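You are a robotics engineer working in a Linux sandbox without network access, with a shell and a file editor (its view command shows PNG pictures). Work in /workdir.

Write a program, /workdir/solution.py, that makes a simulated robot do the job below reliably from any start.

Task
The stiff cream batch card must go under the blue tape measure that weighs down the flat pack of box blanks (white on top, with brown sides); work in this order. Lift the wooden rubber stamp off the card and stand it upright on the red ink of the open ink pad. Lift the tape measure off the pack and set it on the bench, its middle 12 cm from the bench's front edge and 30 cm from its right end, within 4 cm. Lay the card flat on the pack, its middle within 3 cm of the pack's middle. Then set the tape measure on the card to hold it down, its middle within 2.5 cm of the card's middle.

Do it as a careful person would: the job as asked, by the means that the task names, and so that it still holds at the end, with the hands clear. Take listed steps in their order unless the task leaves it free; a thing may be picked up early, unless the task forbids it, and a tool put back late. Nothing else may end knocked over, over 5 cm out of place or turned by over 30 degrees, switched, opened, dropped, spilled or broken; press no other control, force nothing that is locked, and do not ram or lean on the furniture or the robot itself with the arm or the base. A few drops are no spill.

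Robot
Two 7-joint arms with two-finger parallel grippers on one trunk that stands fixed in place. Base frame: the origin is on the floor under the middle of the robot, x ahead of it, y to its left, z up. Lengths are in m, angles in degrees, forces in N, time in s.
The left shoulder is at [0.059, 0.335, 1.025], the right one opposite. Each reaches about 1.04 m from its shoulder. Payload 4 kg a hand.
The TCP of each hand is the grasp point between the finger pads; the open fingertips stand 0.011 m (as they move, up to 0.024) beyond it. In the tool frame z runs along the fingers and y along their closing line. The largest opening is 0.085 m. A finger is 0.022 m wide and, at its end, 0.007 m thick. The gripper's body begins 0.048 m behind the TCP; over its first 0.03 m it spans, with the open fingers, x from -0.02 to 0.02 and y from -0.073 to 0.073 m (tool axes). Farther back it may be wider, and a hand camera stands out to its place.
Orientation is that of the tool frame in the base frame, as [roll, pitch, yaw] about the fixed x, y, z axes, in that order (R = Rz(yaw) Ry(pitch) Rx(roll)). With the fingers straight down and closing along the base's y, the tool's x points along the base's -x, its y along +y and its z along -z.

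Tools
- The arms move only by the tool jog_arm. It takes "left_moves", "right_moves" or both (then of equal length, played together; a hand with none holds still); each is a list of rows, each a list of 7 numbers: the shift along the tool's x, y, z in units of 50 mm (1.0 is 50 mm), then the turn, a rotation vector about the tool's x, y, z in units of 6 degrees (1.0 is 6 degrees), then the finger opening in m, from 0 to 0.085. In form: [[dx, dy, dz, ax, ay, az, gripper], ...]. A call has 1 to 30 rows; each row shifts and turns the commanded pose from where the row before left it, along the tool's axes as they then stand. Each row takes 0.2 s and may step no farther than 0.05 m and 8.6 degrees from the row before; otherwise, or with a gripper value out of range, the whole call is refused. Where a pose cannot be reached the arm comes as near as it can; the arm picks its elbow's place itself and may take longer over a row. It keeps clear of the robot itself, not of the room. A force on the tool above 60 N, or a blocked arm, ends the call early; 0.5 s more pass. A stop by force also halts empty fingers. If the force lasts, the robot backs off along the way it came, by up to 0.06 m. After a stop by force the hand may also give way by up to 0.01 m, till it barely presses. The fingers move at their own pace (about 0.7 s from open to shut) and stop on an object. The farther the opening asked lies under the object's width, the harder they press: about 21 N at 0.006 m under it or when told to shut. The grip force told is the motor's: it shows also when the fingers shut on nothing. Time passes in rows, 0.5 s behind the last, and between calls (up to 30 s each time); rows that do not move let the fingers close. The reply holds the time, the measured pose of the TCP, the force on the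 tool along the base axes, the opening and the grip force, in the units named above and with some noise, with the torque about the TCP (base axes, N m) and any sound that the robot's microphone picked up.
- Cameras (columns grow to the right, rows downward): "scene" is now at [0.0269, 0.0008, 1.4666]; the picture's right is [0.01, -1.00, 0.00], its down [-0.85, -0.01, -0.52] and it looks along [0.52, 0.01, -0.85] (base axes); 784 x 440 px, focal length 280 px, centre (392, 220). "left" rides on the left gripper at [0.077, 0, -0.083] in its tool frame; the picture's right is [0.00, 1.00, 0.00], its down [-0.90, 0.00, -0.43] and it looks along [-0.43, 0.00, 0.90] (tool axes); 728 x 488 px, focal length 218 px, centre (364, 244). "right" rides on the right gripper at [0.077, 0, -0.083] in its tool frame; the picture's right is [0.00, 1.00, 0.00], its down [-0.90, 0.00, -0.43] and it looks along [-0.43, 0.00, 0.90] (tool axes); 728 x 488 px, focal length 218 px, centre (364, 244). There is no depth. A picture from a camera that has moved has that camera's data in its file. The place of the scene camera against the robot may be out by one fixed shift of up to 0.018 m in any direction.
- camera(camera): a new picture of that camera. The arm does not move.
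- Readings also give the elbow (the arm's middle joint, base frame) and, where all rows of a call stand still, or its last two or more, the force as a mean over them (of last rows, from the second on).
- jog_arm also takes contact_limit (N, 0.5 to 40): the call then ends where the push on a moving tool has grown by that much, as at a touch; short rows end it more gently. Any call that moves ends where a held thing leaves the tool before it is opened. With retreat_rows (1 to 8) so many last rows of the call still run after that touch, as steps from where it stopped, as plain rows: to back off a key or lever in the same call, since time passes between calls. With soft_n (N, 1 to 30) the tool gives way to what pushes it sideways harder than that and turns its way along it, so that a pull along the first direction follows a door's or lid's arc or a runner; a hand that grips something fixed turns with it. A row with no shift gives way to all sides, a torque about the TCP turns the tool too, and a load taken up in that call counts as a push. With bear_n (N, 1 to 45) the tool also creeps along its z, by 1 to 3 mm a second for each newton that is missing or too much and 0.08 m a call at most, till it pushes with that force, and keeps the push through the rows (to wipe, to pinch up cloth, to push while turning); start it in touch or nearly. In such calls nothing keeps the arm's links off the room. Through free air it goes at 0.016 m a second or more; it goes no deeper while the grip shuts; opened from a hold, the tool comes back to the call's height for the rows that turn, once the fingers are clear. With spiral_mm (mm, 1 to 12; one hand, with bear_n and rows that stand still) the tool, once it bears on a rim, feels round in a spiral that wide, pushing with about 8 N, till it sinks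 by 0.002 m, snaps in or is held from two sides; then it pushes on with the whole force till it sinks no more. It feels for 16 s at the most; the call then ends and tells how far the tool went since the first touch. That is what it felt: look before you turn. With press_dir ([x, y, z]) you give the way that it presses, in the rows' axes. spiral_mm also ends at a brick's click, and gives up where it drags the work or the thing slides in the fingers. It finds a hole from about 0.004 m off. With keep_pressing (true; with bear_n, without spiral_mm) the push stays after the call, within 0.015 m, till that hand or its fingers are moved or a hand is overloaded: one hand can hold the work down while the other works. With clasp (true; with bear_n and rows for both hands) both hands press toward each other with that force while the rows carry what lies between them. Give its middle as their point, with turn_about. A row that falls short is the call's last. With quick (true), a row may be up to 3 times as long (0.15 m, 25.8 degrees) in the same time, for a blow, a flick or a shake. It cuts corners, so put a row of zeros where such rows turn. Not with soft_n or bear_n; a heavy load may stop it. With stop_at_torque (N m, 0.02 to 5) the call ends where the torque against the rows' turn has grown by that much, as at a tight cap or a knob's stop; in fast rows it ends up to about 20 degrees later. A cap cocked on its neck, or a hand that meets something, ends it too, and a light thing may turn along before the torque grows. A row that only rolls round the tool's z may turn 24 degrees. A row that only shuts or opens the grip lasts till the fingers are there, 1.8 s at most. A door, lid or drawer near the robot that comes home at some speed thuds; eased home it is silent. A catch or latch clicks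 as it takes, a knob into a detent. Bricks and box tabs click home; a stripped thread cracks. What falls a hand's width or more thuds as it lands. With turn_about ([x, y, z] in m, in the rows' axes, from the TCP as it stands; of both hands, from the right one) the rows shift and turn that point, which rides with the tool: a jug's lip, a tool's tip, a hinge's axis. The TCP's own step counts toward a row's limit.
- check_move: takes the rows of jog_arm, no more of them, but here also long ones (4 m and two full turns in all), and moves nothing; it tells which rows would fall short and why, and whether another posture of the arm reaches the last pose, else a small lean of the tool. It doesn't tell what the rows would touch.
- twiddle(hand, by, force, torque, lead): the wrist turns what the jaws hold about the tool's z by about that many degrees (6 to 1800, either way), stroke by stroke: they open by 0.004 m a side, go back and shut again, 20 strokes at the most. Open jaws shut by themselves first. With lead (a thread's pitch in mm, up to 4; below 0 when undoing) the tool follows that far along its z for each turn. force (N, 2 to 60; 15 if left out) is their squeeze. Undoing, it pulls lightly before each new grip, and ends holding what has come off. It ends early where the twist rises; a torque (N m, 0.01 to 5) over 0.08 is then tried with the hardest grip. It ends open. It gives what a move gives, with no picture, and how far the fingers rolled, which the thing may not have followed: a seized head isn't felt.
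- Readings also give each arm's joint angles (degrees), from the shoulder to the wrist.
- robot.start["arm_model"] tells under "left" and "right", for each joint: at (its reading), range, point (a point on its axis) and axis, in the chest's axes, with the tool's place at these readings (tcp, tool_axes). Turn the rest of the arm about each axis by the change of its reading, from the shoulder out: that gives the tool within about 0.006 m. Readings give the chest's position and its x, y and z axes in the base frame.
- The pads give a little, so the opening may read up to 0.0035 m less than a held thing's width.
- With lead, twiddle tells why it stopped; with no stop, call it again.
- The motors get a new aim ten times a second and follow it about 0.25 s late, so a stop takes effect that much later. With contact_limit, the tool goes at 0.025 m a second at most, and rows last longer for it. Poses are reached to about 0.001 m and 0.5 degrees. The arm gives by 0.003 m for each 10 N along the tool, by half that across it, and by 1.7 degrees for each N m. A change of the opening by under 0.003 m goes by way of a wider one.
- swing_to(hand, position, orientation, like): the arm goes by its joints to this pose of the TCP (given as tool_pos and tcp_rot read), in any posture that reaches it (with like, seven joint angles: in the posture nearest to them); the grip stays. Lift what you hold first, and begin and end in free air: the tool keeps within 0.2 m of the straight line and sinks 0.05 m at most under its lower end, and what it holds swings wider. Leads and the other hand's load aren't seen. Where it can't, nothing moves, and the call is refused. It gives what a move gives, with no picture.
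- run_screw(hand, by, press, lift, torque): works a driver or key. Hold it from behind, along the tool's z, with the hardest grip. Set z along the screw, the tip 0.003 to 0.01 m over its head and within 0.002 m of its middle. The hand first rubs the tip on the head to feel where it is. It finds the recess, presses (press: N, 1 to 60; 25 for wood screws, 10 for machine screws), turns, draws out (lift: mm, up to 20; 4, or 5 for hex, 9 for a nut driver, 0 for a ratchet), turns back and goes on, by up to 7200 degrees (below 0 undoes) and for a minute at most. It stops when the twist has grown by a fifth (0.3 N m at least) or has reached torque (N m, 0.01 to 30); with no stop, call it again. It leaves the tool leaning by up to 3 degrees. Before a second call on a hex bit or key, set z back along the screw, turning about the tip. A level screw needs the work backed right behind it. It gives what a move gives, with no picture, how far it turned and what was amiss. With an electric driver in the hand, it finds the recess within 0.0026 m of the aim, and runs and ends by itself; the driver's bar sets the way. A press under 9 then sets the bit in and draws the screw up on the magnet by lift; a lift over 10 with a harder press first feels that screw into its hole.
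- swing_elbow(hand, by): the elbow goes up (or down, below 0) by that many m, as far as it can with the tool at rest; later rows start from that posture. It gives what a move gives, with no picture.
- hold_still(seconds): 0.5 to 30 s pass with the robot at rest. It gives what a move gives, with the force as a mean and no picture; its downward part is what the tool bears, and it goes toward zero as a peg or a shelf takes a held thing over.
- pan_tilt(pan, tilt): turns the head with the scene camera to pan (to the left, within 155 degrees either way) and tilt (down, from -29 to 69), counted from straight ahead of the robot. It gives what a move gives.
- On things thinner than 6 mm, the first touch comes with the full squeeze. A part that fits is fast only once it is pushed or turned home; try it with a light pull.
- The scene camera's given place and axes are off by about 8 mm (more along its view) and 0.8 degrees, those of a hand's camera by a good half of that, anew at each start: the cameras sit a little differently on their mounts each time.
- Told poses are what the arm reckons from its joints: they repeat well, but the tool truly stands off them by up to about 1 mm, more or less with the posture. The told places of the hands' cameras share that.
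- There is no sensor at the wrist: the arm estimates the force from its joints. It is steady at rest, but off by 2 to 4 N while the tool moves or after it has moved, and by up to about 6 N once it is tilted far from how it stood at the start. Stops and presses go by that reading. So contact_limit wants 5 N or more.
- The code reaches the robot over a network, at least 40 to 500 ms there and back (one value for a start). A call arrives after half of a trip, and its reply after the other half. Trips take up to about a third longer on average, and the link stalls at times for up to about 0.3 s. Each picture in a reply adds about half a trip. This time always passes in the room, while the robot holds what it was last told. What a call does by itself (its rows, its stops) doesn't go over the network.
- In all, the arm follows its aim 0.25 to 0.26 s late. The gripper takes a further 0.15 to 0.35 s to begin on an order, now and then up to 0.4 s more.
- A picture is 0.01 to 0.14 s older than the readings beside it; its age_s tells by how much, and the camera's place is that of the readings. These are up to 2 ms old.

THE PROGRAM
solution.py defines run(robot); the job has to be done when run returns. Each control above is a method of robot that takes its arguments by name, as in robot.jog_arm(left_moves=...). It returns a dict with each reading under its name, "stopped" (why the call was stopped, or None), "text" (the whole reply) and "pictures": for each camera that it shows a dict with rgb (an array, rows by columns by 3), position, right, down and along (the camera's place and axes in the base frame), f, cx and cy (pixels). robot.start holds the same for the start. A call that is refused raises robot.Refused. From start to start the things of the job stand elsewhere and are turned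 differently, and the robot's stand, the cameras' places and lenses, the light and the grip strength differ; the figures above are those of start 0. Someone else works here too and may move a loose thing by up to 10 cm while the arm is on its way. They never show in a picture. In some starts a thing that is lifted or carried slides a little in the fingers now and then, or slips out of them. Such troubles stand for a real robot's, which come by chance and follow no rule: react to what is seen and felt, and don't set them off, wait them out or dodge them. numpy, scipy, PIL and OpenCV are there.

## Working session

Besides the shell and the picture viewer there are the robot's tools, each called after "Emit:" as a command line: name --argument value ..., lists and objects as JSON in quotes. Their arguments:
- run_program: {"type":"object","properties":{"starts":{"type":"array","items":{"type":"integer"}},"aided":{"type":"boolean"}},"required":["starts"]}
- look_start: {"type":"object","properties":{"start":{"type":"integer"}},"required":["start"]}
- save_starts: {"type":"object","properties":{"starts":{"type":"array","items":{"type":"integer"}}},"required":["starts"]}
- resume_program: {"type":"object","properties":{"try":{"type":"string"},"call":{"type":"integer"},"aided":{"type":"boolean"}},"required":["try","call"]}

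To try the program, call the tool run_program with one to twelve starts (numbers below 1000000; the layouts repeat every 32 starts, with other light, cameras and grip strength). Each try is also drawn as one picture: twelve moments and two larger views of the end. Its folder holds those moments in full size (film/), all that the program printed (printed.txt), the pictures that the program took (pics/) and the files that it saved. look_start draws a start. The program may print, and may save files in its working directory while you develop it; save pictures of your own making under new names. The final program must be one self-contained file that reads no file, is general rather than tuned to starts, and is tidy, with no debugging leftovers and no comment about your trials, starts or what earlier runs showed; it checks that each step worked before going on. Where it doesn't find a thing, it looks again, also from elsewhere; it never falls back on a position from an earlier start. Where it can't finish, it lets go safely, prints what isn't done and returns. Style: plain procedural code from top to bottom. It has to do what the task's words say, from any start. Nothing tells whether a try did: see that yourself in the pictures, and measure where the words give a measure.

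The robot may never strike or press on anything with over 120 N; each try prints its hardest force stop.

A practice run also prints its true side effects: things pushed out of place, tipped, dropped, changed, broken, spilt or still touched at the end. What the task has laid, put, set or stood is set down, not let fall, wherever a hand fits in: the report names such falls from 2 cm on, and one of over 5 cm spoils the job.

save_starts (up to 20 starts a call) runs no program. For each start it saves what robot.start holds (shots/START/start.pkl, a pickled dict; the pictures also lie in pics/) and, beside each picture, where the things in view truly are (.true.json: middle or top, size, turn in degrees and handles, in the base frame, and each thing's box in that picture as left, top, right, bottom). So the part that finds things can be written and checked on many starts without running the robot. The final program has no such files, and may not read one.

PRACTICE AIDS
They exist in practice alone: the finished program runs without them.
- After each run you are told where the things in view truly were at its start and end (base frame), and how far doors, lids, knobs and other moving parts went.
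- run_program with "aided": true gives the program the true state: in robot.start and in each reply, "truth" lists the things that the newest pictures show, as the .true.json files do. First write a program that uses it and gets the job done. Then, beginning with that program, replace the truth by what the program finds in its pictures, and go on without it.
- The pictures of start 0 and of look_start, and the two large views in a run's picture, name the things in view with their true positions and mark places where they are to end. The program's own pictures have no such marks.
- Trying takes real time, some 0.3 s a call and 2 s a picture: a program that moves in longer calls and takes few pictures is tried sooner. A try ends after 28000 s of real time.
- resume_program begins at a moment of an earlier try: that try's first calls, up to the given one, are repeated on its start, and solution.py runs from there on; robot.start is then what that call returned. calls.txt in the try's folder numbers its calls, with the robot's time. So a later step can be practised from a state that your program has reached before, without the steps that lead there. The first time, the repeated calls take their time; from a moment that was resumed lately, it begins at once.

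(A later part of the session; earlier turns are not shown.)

View /workdir/view/z.png

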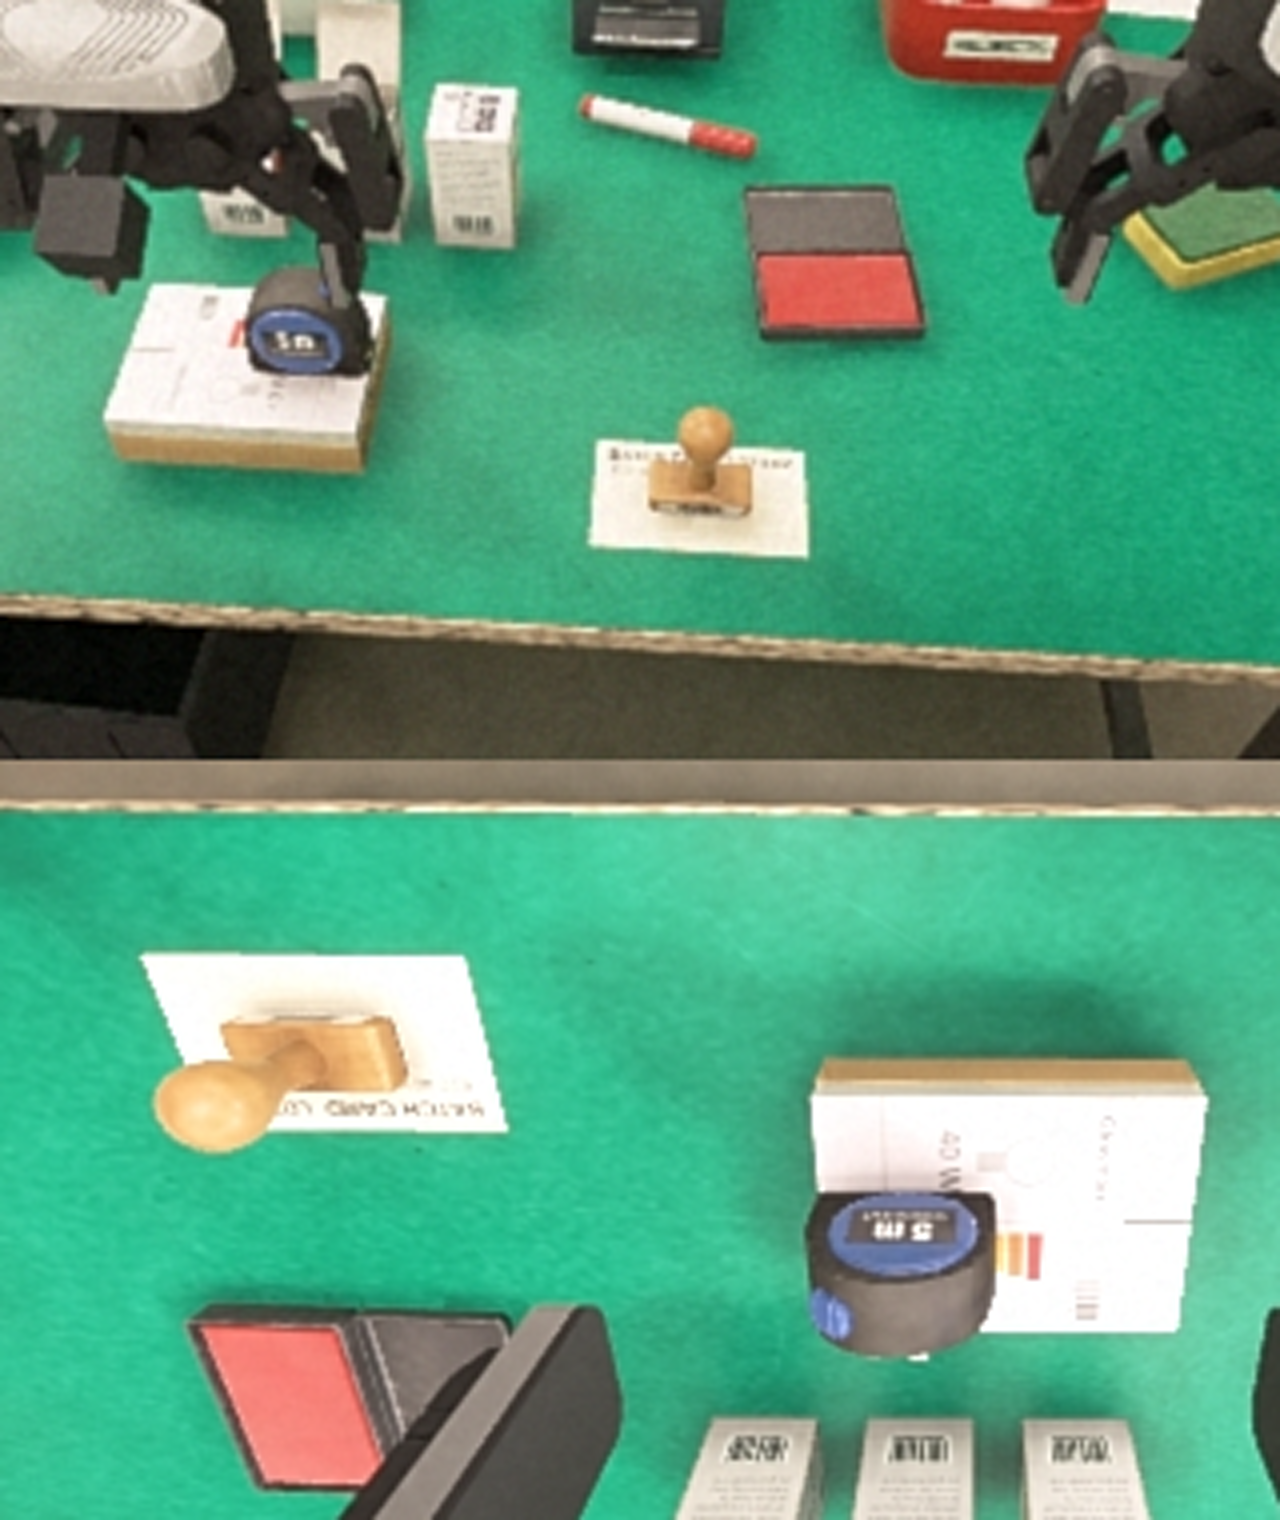

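```bash
cd /workdir; cat > base.py <<'E'
import numpy as np, time, pickle
from scipy.spatial.transform import Rotation as Rot
np.set_printoptions(precision=4, suppress=True, linewidth=200)
S = {}
def note(r):
    S['r'] = r
    return r
def pose(h):
    r = S['r']
    return np.array(r[h+'_tool_pos']), Rot.from_euler('xyz', r[h+'_tcp_rot'], degrees=True).as_matrix()
def frame(az, tilt, spin=0):
    D = np.diag([-1., 1, -1])
    return Rot.from_euler('ZY', [az, -tilt], degrees=True).as_matrix() @ D @ Rot.from_euler('z', spin, degrees=True).as_matrix()
def rows_to(p0, R0, p1, R1, g, step=0.04, turn=7.5):
    rv = Rot.from_matrix(R0.T @ R1).as_rotvec()
    n = int(max(1, np.ceil(np.linalg.norm(p1-p0)/step), np.ceil(np.degrees(np.linalg.norm(rv))/turn)))
    rows = []; R = R0
    for i in range(n):
        rows.append([*map(float, R.T @ (p1-p0)/n/0.05), *map(float, np.degrees(rv)/n/6), float(g)])
        R = R @ Rot.from_rotvec(rv/n).as_matrix()
    return rows
def go(robot, h, p, R=None, g=None, step=0.04, still=0, **kw):
    p0, R0 = pose(h)
    if R is None: R = R0
    if g is None: g = S.get(h, 0.085)
    S[h] = g
    rows = rows_to(p0, R0, np.array(p, float), R, g, step) + [[0]*6+[g]]*still
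    for i in range(0, len(rows), 30):
        r = note(robot.jog_arm(**{h+'_moves': rows[i:i+30]}, **kw))
        if r['stopped']: break
    p1, R1 = pose(h)
    print('go', h, 't', r['time_s'], p1, 'err', p1-p, round(np.degrees(Rot.from_matrix(R1.T@R).magnitude()),2), 'F', r[h+'_force'], 'w', r[h+'_gripper_width'], r[h+'_finger_force'], 'q', r[h+'_joint angles'], r['stopped'])
    return r
def truth(r, name):
    for t in r.get('truth', []):
        if t['name'] == name: return t
E
cat base.py > solution.py; cat >> solution.py <<'E'
def run(robot):
    note(robot.start)
    print(robot.start.keys()); print(robot.start['truth'])
    r = go(robot, 'right', [0.62, -0.15, 1.08], frame(0, 0))
    print(r['text']); print(r.keys(), r['pictures'].keys())
    r = robot.camera(camera='right'); print(r['text']); print(r.keys())
    r = go(robot, 'left', [0.62, 0.25, 1.08], frame(0, 0))
    robot.camera(camera='left')
    r = go(robot, 'right', [0.56, -0.03, 0.92], frame(0, 0))
    robot.camera(camera='right')
    r = go(robot, 'left', [0.62, 0.22, 0.95], frame(0, 0))
    robot.camera(camera='left')
    r = go(robot, 'left', [0.60, 0.25, 0.95], frame(-90, 35))
    robot.camera(camera='left')
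    r = go(robot, 'right', [0.54, -0.06, 0.89], frame(0, 45))
    robot.camera(camera='right')
    r = robot.check_move(right_moves=[[0,0,10,0,0,0,0.08]]); print(r['text']); print({k:v for k,v in r.items() if k!='text'})
    r = go(robot, 'right', [0.62, -0.12, 0.95], frame(0, 20), g=0)
    robot.camera(camera='right')
    robot.camera(camera='scene')
E
```

```text
(no output)
```

Emit:
run_program --starts '[1]' --aided true

```text
start 1: the program ran to its end; ended at 15 s after 16 calls; force stops 0; side effects: none; picture: runs/003_start1/film.png
truly, at the start (base frame, m): rubber stamp middle [0.54, -0.03, 0.82], turned -90.0 degrees; pad top [0.706, -0.119, 0.794], turned -85.0 degrees; tape measure middle [0.6, 0.21, 0.853], turned -90.0 degrees; checking bench top top [0.59, 0.3, 0.78], turned -90.0 degrees; batch card middle [0.54, -0.03, 0.78], turned -90.0 degrees; pack of box blanks middle [0.6, 0.25, 0.8], turned 0.0 degrees; sample box flap middle [0.767, 0.13, 0.876], turned to -0.0 degrees (shut 0.0, open 150.0); empty bulb box flap middle [0.813, 0.21, 0.901], turned to 125.0 degrees (shut 0.0, open 150.0); empty bulb box middle [0.77, 0.21, 0.828], turned -90.0 degrees; sample box middle [0.77, 0.13, 0.828], turned -90.0 degrees; empty bulb box flap middle [0.813, 0.29, 0.901], turned to 125.0 degrees (shut 0.0, open 150.0); empty bulb box middle [0.77, 0.29, 0.828], turned -90.0 degrees
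truly, at the end (base frame, m): rubber stamp middle [0.54, -0.03, 0.82], turned -90.0 degrees; pad top [0.706, -0.119, 0.794], turned -85.0 degrees; tape measure middle [0.6, 0.21, 0.853], turned -90.0 degrees; checking bench top top [0.59, 0.3, 0.78], turned -90.0 degrees; batch card middle [0.54, -0.03, 0.78], turned -90.0 degrees; pack of box blanks middle [0.6, 0.25, 0.8], turned 0.0 degrees; ink pad middle [0.742, -0.116, 0.788], turned -85.0 degrees; sample box flap middle [0.767, 0.13, 0.876], turned to -0.0 degrees (shut 0.0, open 150.0); empty bulb box middle [0.77, 0.21, 0.828], turned -90.0 degrees; empty bulb box flap middle [0.813, 0.21, 0.901], turned to 125.0 degrees (shut 0.0, open 150.0); empty bulb box middle [0.77, 0.29, 0.828], turned -90.0 degrees; empty bulb box flap middle [0.813, 0.29, 0.901], turned to 125.0 degrees (shut 0.0, open 150.0); sample box middle [0.77, 0.13, 0.828], turned -90.0 degrees; marker pen middle [0.868, 0.0, 0.789], turned -107.0 degrees; sponge middle [0.78, -0.38, 0.796]; light bulb middle [0.769, 0.539, 0.83], turned -90.0 degrees
truly, parts that move: sample box flap turns from 0 (shut) to 150 (open) degrees: -0 at the start, -0 to -0 on the way, -0 at the end; empty bulb box flap turns from 0 (shut) to 150 (open) degrees: 125 at the start, 125 to 125 on the way, 125 at the end; empty bulb box flap turns from 0 (shut) to 150 (open) degrees: 125 at the start, 125 to 125 on the way, 125 at the end; spray bottle trigger turns from 0 (shut) to 20 (open) degrees: -0 at the start, -0 to -0 on the way, -0 at the end
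], 'yaw': -90.0, 'tilt': 0, 'foot_top_z': [0.781, 0.859], 'handles': [[0.54, -0.03, 0.841]]}, {'name': 'pad', 'top': [0.706, -0.119, 0.794], 'size': [0.096, 0.058], 'yaw': -85.0}, {'name': 'tape measure', 'centre': [0.6, 0.21, 0.853], 'size': [0.072, 0.032, 0.067], 'yaw': -90.0, 'tilt': 1, 'foot_top_z': [0.82, 0.887]}, {'name': 'checking bench top', 'top': [0.59, 0.3, 0.78], 'size': [1.24, 0.24], 'yaw': -90.0}, {'name': 'batch card', 'centre': [0.54, -0.03, 0.78], 'size': [0.127, 0.076, 0.001], 'yaw': -90.0, 'tilt': 0, 'foot_top_z': [0.78, 0.781]}, {'name': 'pack of box blanks', 'centre': [0.6, 0.25, 0.8], 'size': [0.111, 0.151, 0.04], 'yaw': 0.0, 'tilt': 0, 'foot_top_z': [0.78, 0.82]}, {'name': 'sample box flap', 'centre': [0.767, 0.13, 0.876], 'handles': [[0.744, 0.13, 0.876]], 'moves': 'turns', 'axis': [0.0, 1.0, 0.0], 'pivot': [0.797, 0.13, 0.876], 'now': -0.0, 'shut_open': [0.0, 150.0]}, {'name': 'empty bulb box', 'centre': [0.77, 0.21, 0.828], 'size': [0.055, 0.055, 0.096], 'yaw': -90.0, 'tilt': 0, 'foot_top_z': [0.78, 0.876]}, {'name': 'empty bulb box flap', 'centre': [0.813, 0.21, 0.901], 'handles': [[0.827, 0.21, 0.92]], 'moves': 'turns', 'axis': [0.0, 1.0, 0.0], 'pivot': [0.797, 0.21, 0.876], 'now': 125.0, 'shut_open': [0.0, 150.0]}, {'name': 'empty bulb box', 'centre': [0.77, 0.29, 0.828], 'size': [0.055, 0.055, 0.096], 'yaw': -90.0, 'tilt': 0, 'foot_top_z': [0.78, 0.876]}, {'name': 'empty bulb box flap', 'centre': [0.813, 0.29, 0.901], 'handles': [[0.827, 0.29, 0.92]], 'moves': 'turns', 'axis': [0.0, 1.0, 0.0], 'pivot': [0.797, 0.29, 0.876], 'now': 125.0, 'shut_open': [0.0, 150.0]}, {'name': 'ink pad', 'centre': [0.742, -0.116, 0.788], 'size': [0.11, 0.144, 0.016], 'yaw': -85.0, 'tilt': 0, 'foot_top_z': [0.78, 0.796]}, {'name': 'sample box', 'centre': [0.77,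 0.13, 0.828], 'size': [0.055, 0.055, 0.096], 'yaw': -90.0, 'tilt': 0, 'foot_top_z': [0.78, 0.876]}, {'name': 'light bulb', 'centre': [0.769, 0.477, 0.83], 'size': [0.049, 0.049, 0.088], 'yaw': -70.0, 'tilt': 0, 'foot_top_z': [0.786, 0.874]}, {'name': 'marker pen', 'centre': [0.868, 0.0, 0.789], 'size': [0.135, 0.02, 0.018], 'yaw': -107.0, 'tilt': 0, 'foot_top_z': [0.78, 0.798]}, {'name': 'light bulb', 'centre': [0.769, 0.539, 0.83], 'size': [0.049, 0.049, 0.088], 'yaw': -90.0, 'tilt': 0, 'foot_top_z': [0.786, 0.874]}], 'pictures': {}}
go right t 14.4 [ 0.6204 -0.1202  0.9503] err [ 0.0004 -0.0002  0.0003] 0.1 F [-0.9, 2.1, 0.6] w 0.0 23.2 q [-5.1, 42.6, -54.1, 84.0, 53.6, 60.4, 119.5] None
```

```bash
cd /workdir; ls runs/003_start1 runs/003_start1/pics; cut -c1-420 runs/003_start1/printed.txt; cat runs/003_start1/calls.txt | cut -c1-150
```

```text
runs/003_start1:
calls.txt
film
film.png
pics
printed.txt
solution.py

runs/003_start1/pics:
000_left.json
000_left.png
000_right.json
000_right.png
000_scene.json
000_scene.png
002_right.json
002_right.png
004_left.json
004_left.png
007_right.json
007_right.png
009_left.json
009_left.png
011_left.json
011_left.png
014_right.json
014_right.png
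017_right.json
017_right.png
018_scene.json
018_scene.png
dict_keys(['stopped', 'text', 'time_s', 'left_tool_pos', 'left_tcp_rot', 'left_force', 'left_ft_torque', 'left_gripper_width', 'left_finger_force', 'left_joint angles', 'left_elbow', 'right_tool_pos', 'right_tcp_rot', 'right_force', 'right_ft_torque', 'right_gripper_width', 'right_finger_force', 'right_joint angles', 'right_elbow', 'chest position', 'chest axes', 'head pan, tilt', 'truth', 'pictures', 'arm_model'])
[{'name': 'rubber stamp', 'centre': [0.54, -0.03, 0.82], 'size': [0.062, 0.032, 0.078], 'yaw': -90.0, 'tilt': 0, 'foot_top_z': [0.781, 0.859], 'handles': [[0.54, -0.03, 0.841]]}, {'name': 'pad', 'top': [0.706, -0.119, 0.794], 'size': [0.096, 0.058], 'yaw': -85.0}, {'name': 'tape measure', 'centre': [0.6, 0.21, 0.853], 'size': [0.072, 0.032, 0.067], 'yaw': -90.0, 'tilt': 1, 'foot_top_z': [0.82, 0.887]}, {'name': 'chec
go right t 1.8 [ 0.6207 -0.1498  1.0798] err [ 0.0007  0.0002 -0.0002] 0.22 F [1.1, 1.3, -1.2] w 0.0853 0.2 q [3.6, 47.7, -49.7, 38.0, 35.3, 103.7, 147.5] None
time_s: 1.8
left_tool_pos: [0.4263, 0.1722, 1.0822]
left_tcp_rot: [180.0, 0.0, 180.0]
left_force: [-0.2, 0.4, -0.6]
left_ft_torque: [-0.04, -0.06, 0.06]
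left_gripper_width: 0.0853
left_finger_force: 0.1
left_joint angles: [-10.0, 16.9, -45.0, 85.0, 12.0, 83.0, 144.8]
left_elbow: [0.1751, 0.3581, 1.4291]
right_tool_pos: [0.6207, -0.1498, 1.0798]
right_tcp_rot: [179.9, -0.2, -180.0]
right_force: [1.1, 1.3, -1.2]
right_ft_torque: [-0.23, 0.2, -0.1]
right_gripper_width: 0.0853
right_finger_force: 0.2
right_joint angles: [3.6, 47.7, -49.7, 38.0, 35.3, 103.7, 147.5]
right_elbow: [0.368, -0.319, 1.3122]
right joints allow a turn about the tool's z of: [340.0, -30.0]
chest position: [0.0, 0.0001, 1.0246]
chest axes: [[1.0, 0.0, 0.0], [0.0, 1.0, 0.0], [0.0, 0.0, 1.0]]
head pan, tilt: [3.1, 49.4]
dict_keys(['stopped', 'text', 'time_s', 'left_tool_pos', 'left_tcp_rot', 'left_force', 'left_ft_torque', 'left_gripper_width', 'left_finger_force', 'left_joint angles', 'left_elbow', 'right_tool_pos', 'right_tcp_rot', 'right_force', 'right_ft_torque', 'right_gripper_width', 'right_finger_force', 'right_joint angles', 'right_elbow', "right joints allow a turn about the tool's z of", 'chest position', 'chest axes', 'he
taken
dict_keys(['stopped', 'text', 'taken', 'truth', 'pictures'])
go left t 3.6 [0.6195 0.2503 1.0795] err [-0.0005  0.0003 -0.0005] 0.22 F [-1.0, -2.3, -0.3] w 0.0853 0.0 q [-6.3, 41.2, -37.9, 46.8, 23.9, 97.9, 159.4] None
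go right t 5.4 [ 0.5587 -0.0301  0.9189] err [-0.0013 -0.0001 -0.0011] 0.32 F [0.0, 2.0, -1.0] w 0.0853 0.0 q [9.8, 51.5, -48.8, 65.3, 37.2, 78.2, 125.7] None
go left t 6.9 [0.6208 0.2197 0.9505] err [ 0.0008 -0.0003  0.0005] 0.1 F [-0.3, -0.5, 0.1] w 0.0853 0.1 q [-6.2, 44.9, -36.8, 65.4, 25.7, 77.4, 152.2] None
go left t 9.8 [0.6067 0.2386 0.9493] err [ 0.0067 -0.0114 -0.0007] 39.0 F [0.9, 0.9, 0.5] w 0.0853 0.2 q [-22.7, 94.6, -140.4, 83.2, 97.0, 117.4, 175.3] None
go right t 12.2 [ 0.5404 -0.0603  0.8902] err [ 0.0004 -0.0003  0.0002] 0.18 F [-1.8, 4.1, 2.3] w 0.0853 0.1 q [29.8, 34.0, -21.9, 118.2, 100.2, 42.3, 46.9] None
every row is in reach
{'stopped': None, 'every row is in reach': '', 'truth': [{'name': 'rubber stamp', 'centre': [0.54, -0.03, 0.82], 'size': [0.062, 0.032, 0.078], 'yaw': -90.0, 'tilt': 0, 'foot_top_z': [0.781, 0.859], 'handles': [[0.54, -0.03, 0.841]]}, {'name': 'pad', 'top': [0.706, -0.119, 0.794], 'size': [0.096, 0.058], 'yaw': -85.0}, {'name': 'tape measure', 'centre': [0.6, 0.21, 0.853], 'size': [0.072, 0.032, 0.067], 'yaw': -90.0,
go right t 14.4 [ 0.6204 -0.1202  0.9503] err [ 0.0004 -0.0002  0.0003] 0.1 F [-0.9, 2.1, 0.6] w 0.0 23.2 q [-5.1, 42.6, -54.1, 84.0, 53.6, 60.4, 119.5] None
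1 1.8 s jog_arm
2 1.8 s camera
3 3.6 s jog_arm
4 3.6 s camera
5 5.4 s jog_arm
6 5.5 s camera
7 6.9 s jog_arm
8 6.9 s camera
9 9.8 s jog_arm
10 9.9 s camera
11 12.2 s jog_arm
12 12.2 s camera
13 12.3 s check_move
14 14.4 s jog_arm
15 14.5 s camera
16 14.7 s camera
```

```bash
cd /workdir; cat > mont.py <<'E'
import cv2,numpy as np,sys
out=sys.argv[1]; cols=int(sys.argv[2]); sc=float(sys.argv[3])
ims=[]
for f in sys.argv[4:]:
    a=cv2.imread(f); b=np.zeros((488,728,3),np.uint8)
    if a.shape[:2]!=(488,728):
        k=min(728/a.shape[1],488/a.shape[0]); a=cv2.resize(a,None,fx=k,fy=k,interpolation=cv2.INTER_AREA)
    b[:a.shape[0],:a.shape[1]]=a[:488,:728]
    cv2.putText(b,f.split('/')[-1][:-4],(4,16),0,0.55,(0,255,255),2)
    ims.append(b)
while len(ims)%cols: ims.append(np.zeros_like(ims[0]))
m=np.vstack([np.hstack(ims[i:i+cols]) for i in range(0,len(ims),cols)])
cv2.imwrite(out,cv2.resize(m,None,fx=sc,fy=sc,interpolation=cv2.INTER_AREA))
E
P=runs/003_start1/pics; python3 mont.py view/m.png 2 1 $P/002_right.png $P/004_left.png $P/007_right.png $P/009_left.png $P/014_right.png $P/017_right.png
```

```text
(no output)
```

View /workdir/view/m.png

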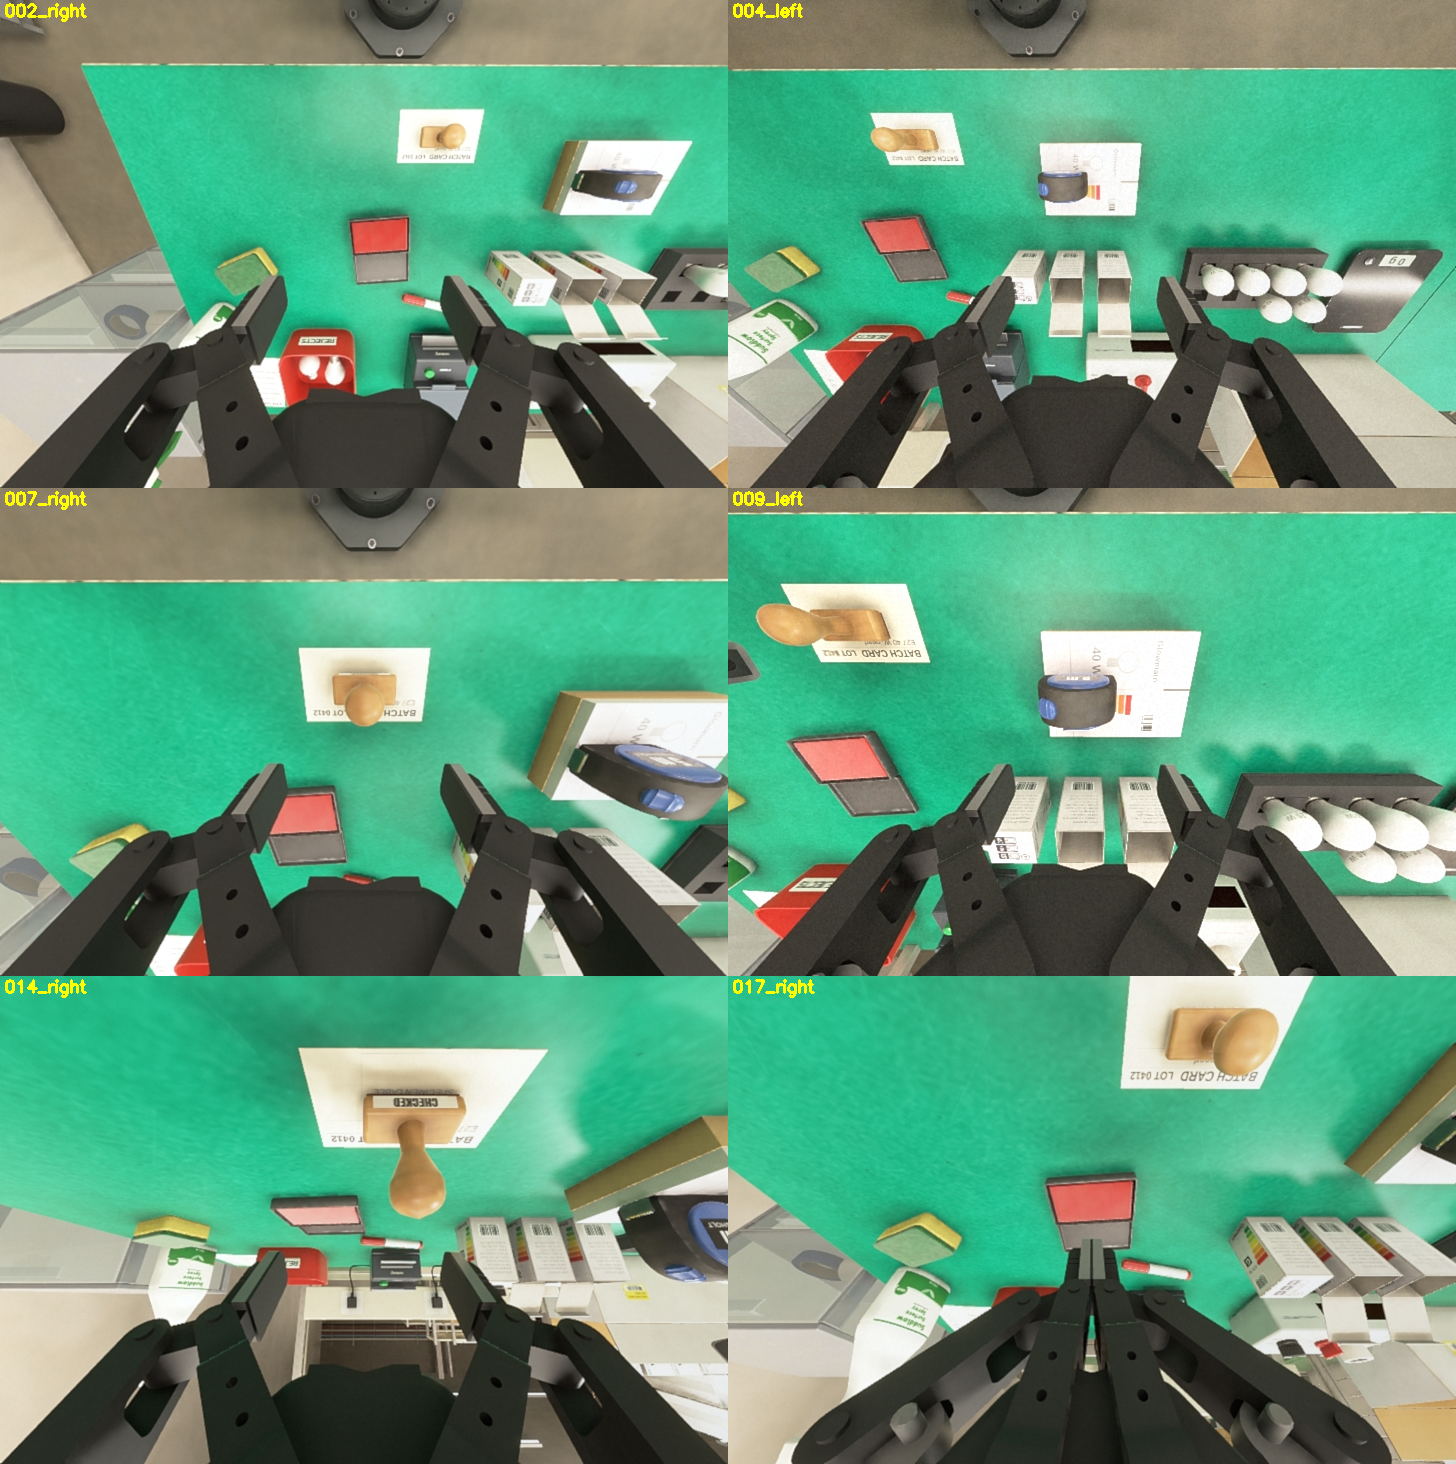

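```bash
cd /workdir; cat > base.py <<'E'
import numpy as np, time, pickle
from scipy.spatial.transform import Rotation as Rot
np.set_printoptions(precision=4, suppress=True, linewidth=200)
S = {'left': dict(a=np.zeros(3), g=0.085), 'right': dict(a=np.zeros(3), g=0.085)}
def note(r):
    S['r'] = r
    return r
def pose(h):
    r = S['r']
    return np.array(r[h+'_tool_pos']), Rot.from_euler('xyz', r[h+'_tcp_rot'], degrees=True).as_matrix()
def frame(a):
    return Rot.from_euler('ZYX', [a[0], -a[1], a[2]], degrees=True).as_matrix() @ np.diag([-1., 1, -1])
def init(robot):
    note(robot.start)
    for h in ('left', 'right'):
        R = pose(h)[1] @ np.diag([-1., 1, -1])
        a = Rot.from_matrix(R).as_euler('ZYX', degrees=True) * [1, -1, 1]
        if h == 'right' and a[0] > 30: a[0] -= 360
        if h == 'left' and a[0] < -30: a[0] += 360
        S[h]['a'] = a
def rows_to(p0, R0, a0, p1, a1, g, step=0.04, turn=7.5):
    n = int(max(1, np.ceil(np.linalg.norm(p1-p0)/step), np.ceil(np.linalg.norm(a1-a0)/turn)))
    rows = []; R = R0
    for i in range(1, n+1):
        Rn = frame(a0+(a1-a0)*i/n)
        rows.append([*map(float, R.T @ (p1-p0)/n/0.05), *map(float, Rot.from_matrix(R.T@Rn).as_rotvec(degrees=True)/6), float(g)])
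        R = Rn
    return rows
def go(robot, h, p=None, a=None, g=None, step=0.04, still=0, d=None, check=False, **kw):
    p0, R0 = pose(h)
    if p is None: p = p0 + (0 if d is None else np.array(d))
    p = np.array(p, float)
    a = S[h]['a'] if a is None else np.array(a, float)
    if g is None: g = S[h]['g']
    rows = rows_to(p0, R0, S[h]['a'], p, a, g, step) + [[0]*6+[g]]*still
    if check:
        print('check', robot.check_move(**{h+'_moves': rows[:30]})['text']); return
    S[h]['g'] = g; S[h]['a'] = a
    for i in range(0, len(rows), 30):
        r = note(robot.jog_arm(**{h+'_moves': rows[i:i+30]}, **kw))
        if r['stopped']: break
    p1, R1 = pose(h)
    print(h[0], 't', r['time_s'], p1, 'err', (p1-p)*1000, round(np.degrees(Rot.from_matrix(R1.T@frame(a)).magnitude()),2), 'F', r[h+'_force'], 'w', r[h+'_gripper_width'], r[h+'_finger_force'], 'q', np.round(r[h+'_joint angles']).astype(int), r['stopped'])
    return r
def truth(r, name):
    for t in r.get('truth', []):
        if t['name'] == name: return t
def show(r, *names):
    for n in names:
        t = truth(r, n)
        print('   T', n, t and [t.get(k) for k in ('centre', 'top', 'size', 'yaw', 'tilt', 'foot_top_z') if k in t])
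E
cat base.py > solution.py; cat >> solution.py <<'E'
def run(robot):
    init(robot)
    r = robot.start
    st = truth(r, 'rubber stamp'); pad = truth(r, 'pad'); card = truth(r, 'batch card')
    knob = np.array(st['handles'][0]); top = np.array(pad['top'])
    go(robot, 'left', [0.45, 0.40, 1.1])
    a = np.array([-180+20, -30, 0.])
    z = frame(a)[:, 2]
    go(robot, 'right', knob - 0.10*z + [0,0,0.03], a, 0.06)
    robot.camera(camera='right')
    go(robot, 'right', knob - 0.05*z)
    robot.camera(camera='right')
    go(robot, 'right', knob, step=0.02)
    go(robot, 'right', g=0, still=4)
    robot.camera(camera='right')
    go(robot, 'right', d=[0,0,0.04], step=0.02)
    r = robot.camera(camera='right'); show(r, 'rubber stamp')
    a2 = a + [(pad['yaw']-st['yaw']+90) % 180 - 90, 0, 0]
    go(robot, 'right', top + [0,0,0.06+0.03], a2)
    r = robot.camera(camera='right'); show(r, 'rubber stamp')
    go(robot, 'right', top + [0,0,0.06+0.008])
    r = go(robot, 'right', top + [0,0,0.06-0.008], step=0.002, contact_limit=5)
    print(r['text'][:300])
    go(robot, 'right', g=0.06, still=3)
    go(robot, 'right', d=-0.08*frame(a2)[:, 2])
    r = robot.camera(camera='right'); show(r, 'rubber stamp', 'pad')
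    c = np.array(card['centre'])
    go(robot, 'right', c + [0.015, 0, 0.16], [0, 0, 0], 0.05)
    r = robot.camera(camera='right'); show(r, 'batch card')
    go(robot, 'right', c + [0.015, 0, 0.035])
    go(robot, 'right', c + [0.015, 0, 0.005], step=0.002, contact_limit=5)
    note(robot.hold_still(seconds=0.5)); print(pose('right')[0], S['r']['right_force'])
    r = go(robot, 'right', d=[-0.078, 0, 0], step=0.008, bear_n=6)
    r = robot.camera(camera='right'); show(r, 'batch card')
    go(robot, 'right', d=[0,0,0.08], step=0.02)
    r = robot.camera(camera='right'); show(r, 'batch card')
E
```

```text
(no output)
```

Emit:
run_program --starts '[1]' --aided true

```text
start 1: the program ran to its end; ended at 33 s after 26 calls; force stops 0; side effects: none; picture: runs/004_start1/film.png
truly, at the start (base frame, m): rubber stamp middle [0.54, -0.03, 0.82], turned -90.0 degrees; pad top [0.706, -0.119, 0.794], turned -85.0 degrees; tape measure middle [0.6, 0.21, 0.853], turned -90.0 degrees; checking bench top top [0.59, 0.3, 0.78], turned -90.0 degrees; batch card middle [0.54, -0.03, 0.78], turned -90.0 degrees; pack of box blanks middle [0.6, 0.25, 0.8], turned 0.0 degrees; sample box flap middle [0.767, 0.13, 0.876], turned to -0.0 degrees (shut 0.0, open 150.0); empty bulb box flap middle [0.813, 0.21, 0.901], turned to 125.0 degrees (shut 0.0, open 150.0); empty bulb box middle [0.77, 0.21, 0.828], turned -90.0 degrees; sample box middle [0.77, 0.13, 0.828], turned -90.0 degrees; empty bulb box flap middle [0.813, 0.29, 0.901], turned to 125.0 degrees (shut 0.0, open 150.0); empty bulb box middle [0.77, 0.29, 0.828], turned -90.0 degrees
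truly, at the end (base frame, m): rubber stamp middle [0.706, -0.119, 0.833], turned -84.0 degrees; pad top [0.706, -0.119, 0.794], turned -85.0 degrees; tape measure middle [0.6, 0.21, 0.853], turned -90.0 degrees; checking bench top top [0.59, 0.3, 0.78], turned -90.0 degrees; batch card middle [0.537, -0.03, 0.78], turned -90.0 degrees; pack of box blanks middle [0.6, 0.25, 0.8], turned 0.0 degrees; ink pad middle [0.742, -0.116, 0.788], turned -85.0 degrees; sample box flap middle [0.767, 0.13, 0.876], turned to -0.0 degrees (shut 0.0, open 150.0); sample box middle [0.77, 0.13, 0.828], turned -90.0 degrees; empty bulb box middle [0.77, 0.21, 0.828], turned -90.0 degrees; marker pen middle [0.868, 0.0, 0.789], turned -107.0 degrees; empty bulb box flap middle [0.813, 0.21, 0.901], turned to 125.0 degrees (shut 0.0, open 150.0); light bulb middle [0.769, 0.477, 0.83], turned -70.0 degrees; empty bulb box flap middle [0.813, 0.29, 0.901], turned to 125.0 degrees (shut 0.0, open 150.0); light bulb middle [0.769, 0.539, 0.83], turned -90.0 degrees; empty bulb box middle [0.77, 0.29, 0.828], turned -90.0 degrees
truly, parts that move: sample box flap turns from 0 (shut) to 150 (open) degrees: -0 at the start, -0 to -0 on the way, -0 at the end; empty bulb box flap turns from 0 (shut) to 150 (open) degrees: 125 at the start, 125 to 125 on the way, 125 at the end; empty bulb box flap turns from 0 (shut) to 150 (open) degrees: 125 at the start, 125 to 125 on the way, 125 at the end; empty bulb box flap turns from 0 (shut) to 150 (open) degrees: 125 at the start, 125 to 125 on the way, 125 at the end; print button slides from 0 (shut) to 4 (open) mm: -0 at the start, -0 to -0 on the way, -0 at the end
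, -90.0, 0, [0.82, 0.898]]
r t 13.6 [ 0.7067 -0.1191  0.884 ] err [ 0.7 -0.1  0. ] 0.45 F [-0.1, 1.6, -2.7] w 0.0305 37.8 q [  7  42 -14  85  12  24   0] None
   T rubber stamp [[0.706, -0.119, 0.862], [0.062, 0.032, 0.078], -84.0, 0, [0.823, 0.901]]
r t 14.4 [ 0.7059 -0.1181  0.8628] err [-0.1  0.9  0.8] 0.35 F [-1.5, 2.7, -0.2] w 0.0305 37.7 q [  9  44 -13  87  12  20  -1] None
r t 16.4 [ 0.7065 -0.1195  0.8545] err [ 0.5 -0.5  8.5] 0.28 F [-0.3, 3.3, 0.2] w 0.0305 37.7 q [  8  44 -13  87  12  19  -1] stopped in row 7 (right hand): the force on the tool changed by as much as was asked; the commanded pose now lies on the row's line, as far along as the tool got
time_s: 16.4
left_tool_pos: [0.4497, 0.4005, 1.1002]
left_tcp_rot: [-180.0, 0.0, 180.0]
left_force: [0.2, 0.3, -0.4]
left_ft_torque: [-0.02, 0.15, -0.07]
left_gripper_width: 0.0853
left_finger_force: 0.1
left_joint angles: [-49.3, 18.4, -54.5, 82.4, 14.9, 86.8, 175.4]
left_elbow: [0.137, 0.4318, 1.4
r t 17.8 [ 0.706  -0.1194  0.8544] err [-0.5  0.1 -0.1] 0.28 F [0.2, 4.4, 0.2] w 0.0608 0.1 q [  8  45 -13  87  12  19   0] None
r t 18.9 [ 0.6696 -0.1358  0.9244] err [-0.1477  0.5047  0.718 ] 0.28 F [1.2, 3.2, -0.1] w 0.0608 0.0 q [  5  35 -16  92  11  25   1] None
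   T rubber stamp [[0.706, -0.119, 0.833], [0.062, 0.032, 0.078], -84.0, 0, [0.794, 0.872]]
   T pad [[0.706, -0.119, 0.794], [0.096, 0.058], -85.0]
r t 23.9 [ 0.5562 -0.0293  0.94  ] err [ 1.2  0.7 -0. ] 0.42 F [-1.2, 1.7, -0.5] w 0.0497 0.2 q [  8  52 -54  64  40  82 124] None
   T batch card [[0.54, -0.03, 0.78], [0.127, 0.076, 0.001], -90.0, 0, [0.78, 0.781]]
r t 25.4 [ 0.5549 -0.0307  0.8152] err [-0.1 -0.7  0.2] 0.3 F [1.8, 2.5, -0.6] w 0.0497 0.0 q [  8  59 -50  74  46  67 119] None
r t 28.1 [ 0.5547 -0.0311  0.8014] err [-0.3 -1.1 16.4] 0.17 F [-1.2, 2.5, -1.1] w 0.0497 0.1 q [  8  60 -49  74  46  65 119] stopped in row 11 (right hand): the force on the tool changed by as much as was asked; the commanded pose now lies on the row's line, as far along as the tool got
[ 0.5547 -0.0309  0.8014] [-1.2, 2.9, -1.4]
r t 31.7 [ 0.4802 -0.0305  0.8006] err [ 3.5  0.4 -0.8] 0.33 F [5.8, -0.2, 5.7] w 0.05 1.0 q [  8  54 -49  90  46  58 109] None
   T batch card [[0.537, -0.03, 0.78], [0.127, 0.076, 0.001], -90.0, 0, [0.78, 0.781]]
r t 33.1 [ 0.4773 -0.0305  0.8768] err [-2.9  0.  -3.8] 0.44 F [0.6, 4.2, -1.3] w 0.0497 0.1 q [  7  49 -53  85  40  67 113] None
   T batch card [[0.537, -0.03, 0.78], [0.127, 0.076, 0.001], -90.0, 0, [0.78, 0.781]]
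```

```bash
cd /workdir; P=runs/004_start1/pics; ls $P | grep png | tr '\n' ' '; head -9 runs/004_start1/printed.txt | cut -c1-200; python3 mont.py view/m.png 3 0.7 $(ls $P/*right.png | tail -n +2); cat runs/004_start1/calls.txt | tr '\n' ';'
```

```text
000_left.png 000_right.png 000_scene.png 004_right.png 006_right.png 009_right.png 012_right.png 014_right.png 020_right.png 023_right.png 029_right.png 031_right.png l t 1.8 [0.4499 0.4001 1.1004] err [-0.1  0.1  0.4] 0.25 F [-0.4, 0.0, -1.1] w 0.0853 0.1 q [-50  18 -55  82  15  87 176] None
r t 6.9 [ 0.4934 -0.0472  0.9578] err [ 0.3846 -0.099   0.1975] 0.26 F [-0.5, 3.1, -1.0] w 0.0605 0.0 q [ 48  17  12 113  12  22 -27] None
r t 7.9 [ 0.5166 -0.0393  0.8841] err [ 0.0923 -0.7495 -0.2013] 0.36 F [0.7, 2.6, -1.9] w 0.0605 0.2 q [ 48  28  14 114  13  10 -29] None
r t 9.2 [ 0.5401 -0.0294  0.8411] err [0.1 0.6 0.1] 0.36 F [-1.3, 1.5, -1.1] w 0.0605 0.0 q [ 45  35  13 112  13   5 -29] None
r t 10.7 [ 0.5397 -0.029   0.8414] err [-0.4  0.4  0.3] 0.4 F [-1.2, 1.7, -0.4] w 0.0305 37.9 q [ 45  35  13 112  12   5 -29] None
r t 11.9 [ 0.5397 -0.0295  0.8804] err [ 0.  -0.5 -1. ] 0.22 F [0.0, 2.2, -0.5] w 0.0305 37.9 q [ 44  30  10 109  12  12 -28] None
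   T rubber stamp [[0.54, -0.029, 0.859], [0.062, 0.032, 0.078], -90.0, 0, [0.82, 0.898]]
r t 13.6 [ 0.7067 -0.1191  0.884 ] err [ 0.7 -0.1  0. ] 0.45 F [-0.1, 1.6, -2.7] w 0.0305 37.8 q [  7  42 -14  85  12  24   0] None
   T rubber stamp [[0.706, -0.119, 0.862], [0.062, 0.032, 0.078], -84.0, 0, [0.823, 0.901]]
1 1.8 s jog_arm;2 6.9 s jog_arm;3 6.9 s camera;4 7.9 s jog_arm;5 8.0 s camera;6 9.2 s jog_arm;7 10.7 s jog_arm;8 10.8 s camera;9 11.9 s jog_arm;10 12.0 s camera;11 13.6 s jog_arm;12 13.6 s camera;13 14.4 s jog_arm;14 16.4 s jog_arm;15 17.8 s jog_arm;16 18.9 s jog_arm;17 18.9 s camera;18 23.9 s jog_arm;19 24.0 s camera;20 25.4 s jog_arm;21 28.1 s jog_arm;22 29.1 s hold_still;23 31.7 s jog_arm;24 31.7 s camera;25 33.1 s jog_arm;26 33.2 s camera;
```

View /workdir/view/m.png

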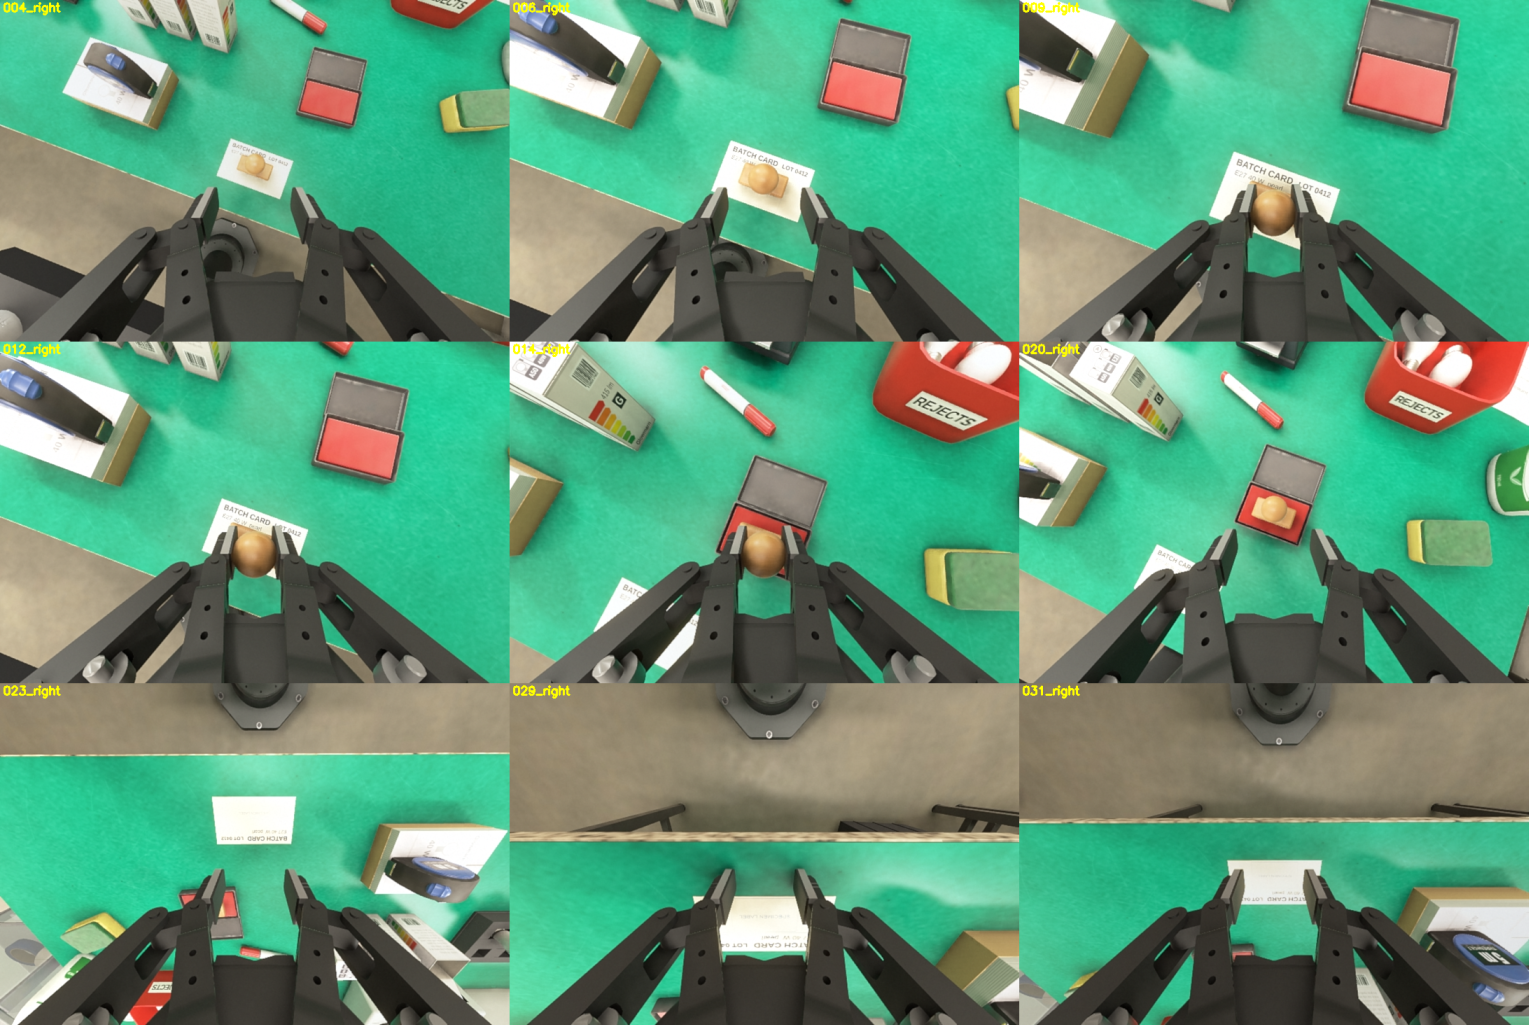

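```bash
cd /workdir; cat base.py > solution.py; cat >> solution.py <<'E'
def run(robot):
    init(robot)
    S['right']['g'] = 0.05
    def card():
        r = robot.camera(camera='right'); t = truth(r, 'batch card'); print('   card', t['centre'], t['yaw'], t['tilt']); return np.array(t['centre'])
    c = card()
    for name, off, g, a, n in [('closed 3', 0.0, 0.0, [0,0,0], 3), ('closed 12', 0.0, 0.0, [0,0,0], 12), ('edge', 0.053, 0.05, [0,0,0], 4), ('edge closed', 0.053, 0.0, [0,0,0], 4)]:
        print('==', name)
        go(robot, 'right', c + [off, 0, 0.035], a, g, still=2)
        go(robot, 'right', c + [off, 0, 0.005], step=0.002, contact_limit=5)
        go(robot, 'right', bear_n=n, still=4)
        go(robot, 'right', d=[-0.015, 0, 0], step=0.002, bear_n=n)
        go(robot, 'right', d=[0, 0, 0.01], step=0.005)
        go(robot, 'right', c + [0.015, 0, 0.12])
        c = card()
E
```

```text
(no output)
```

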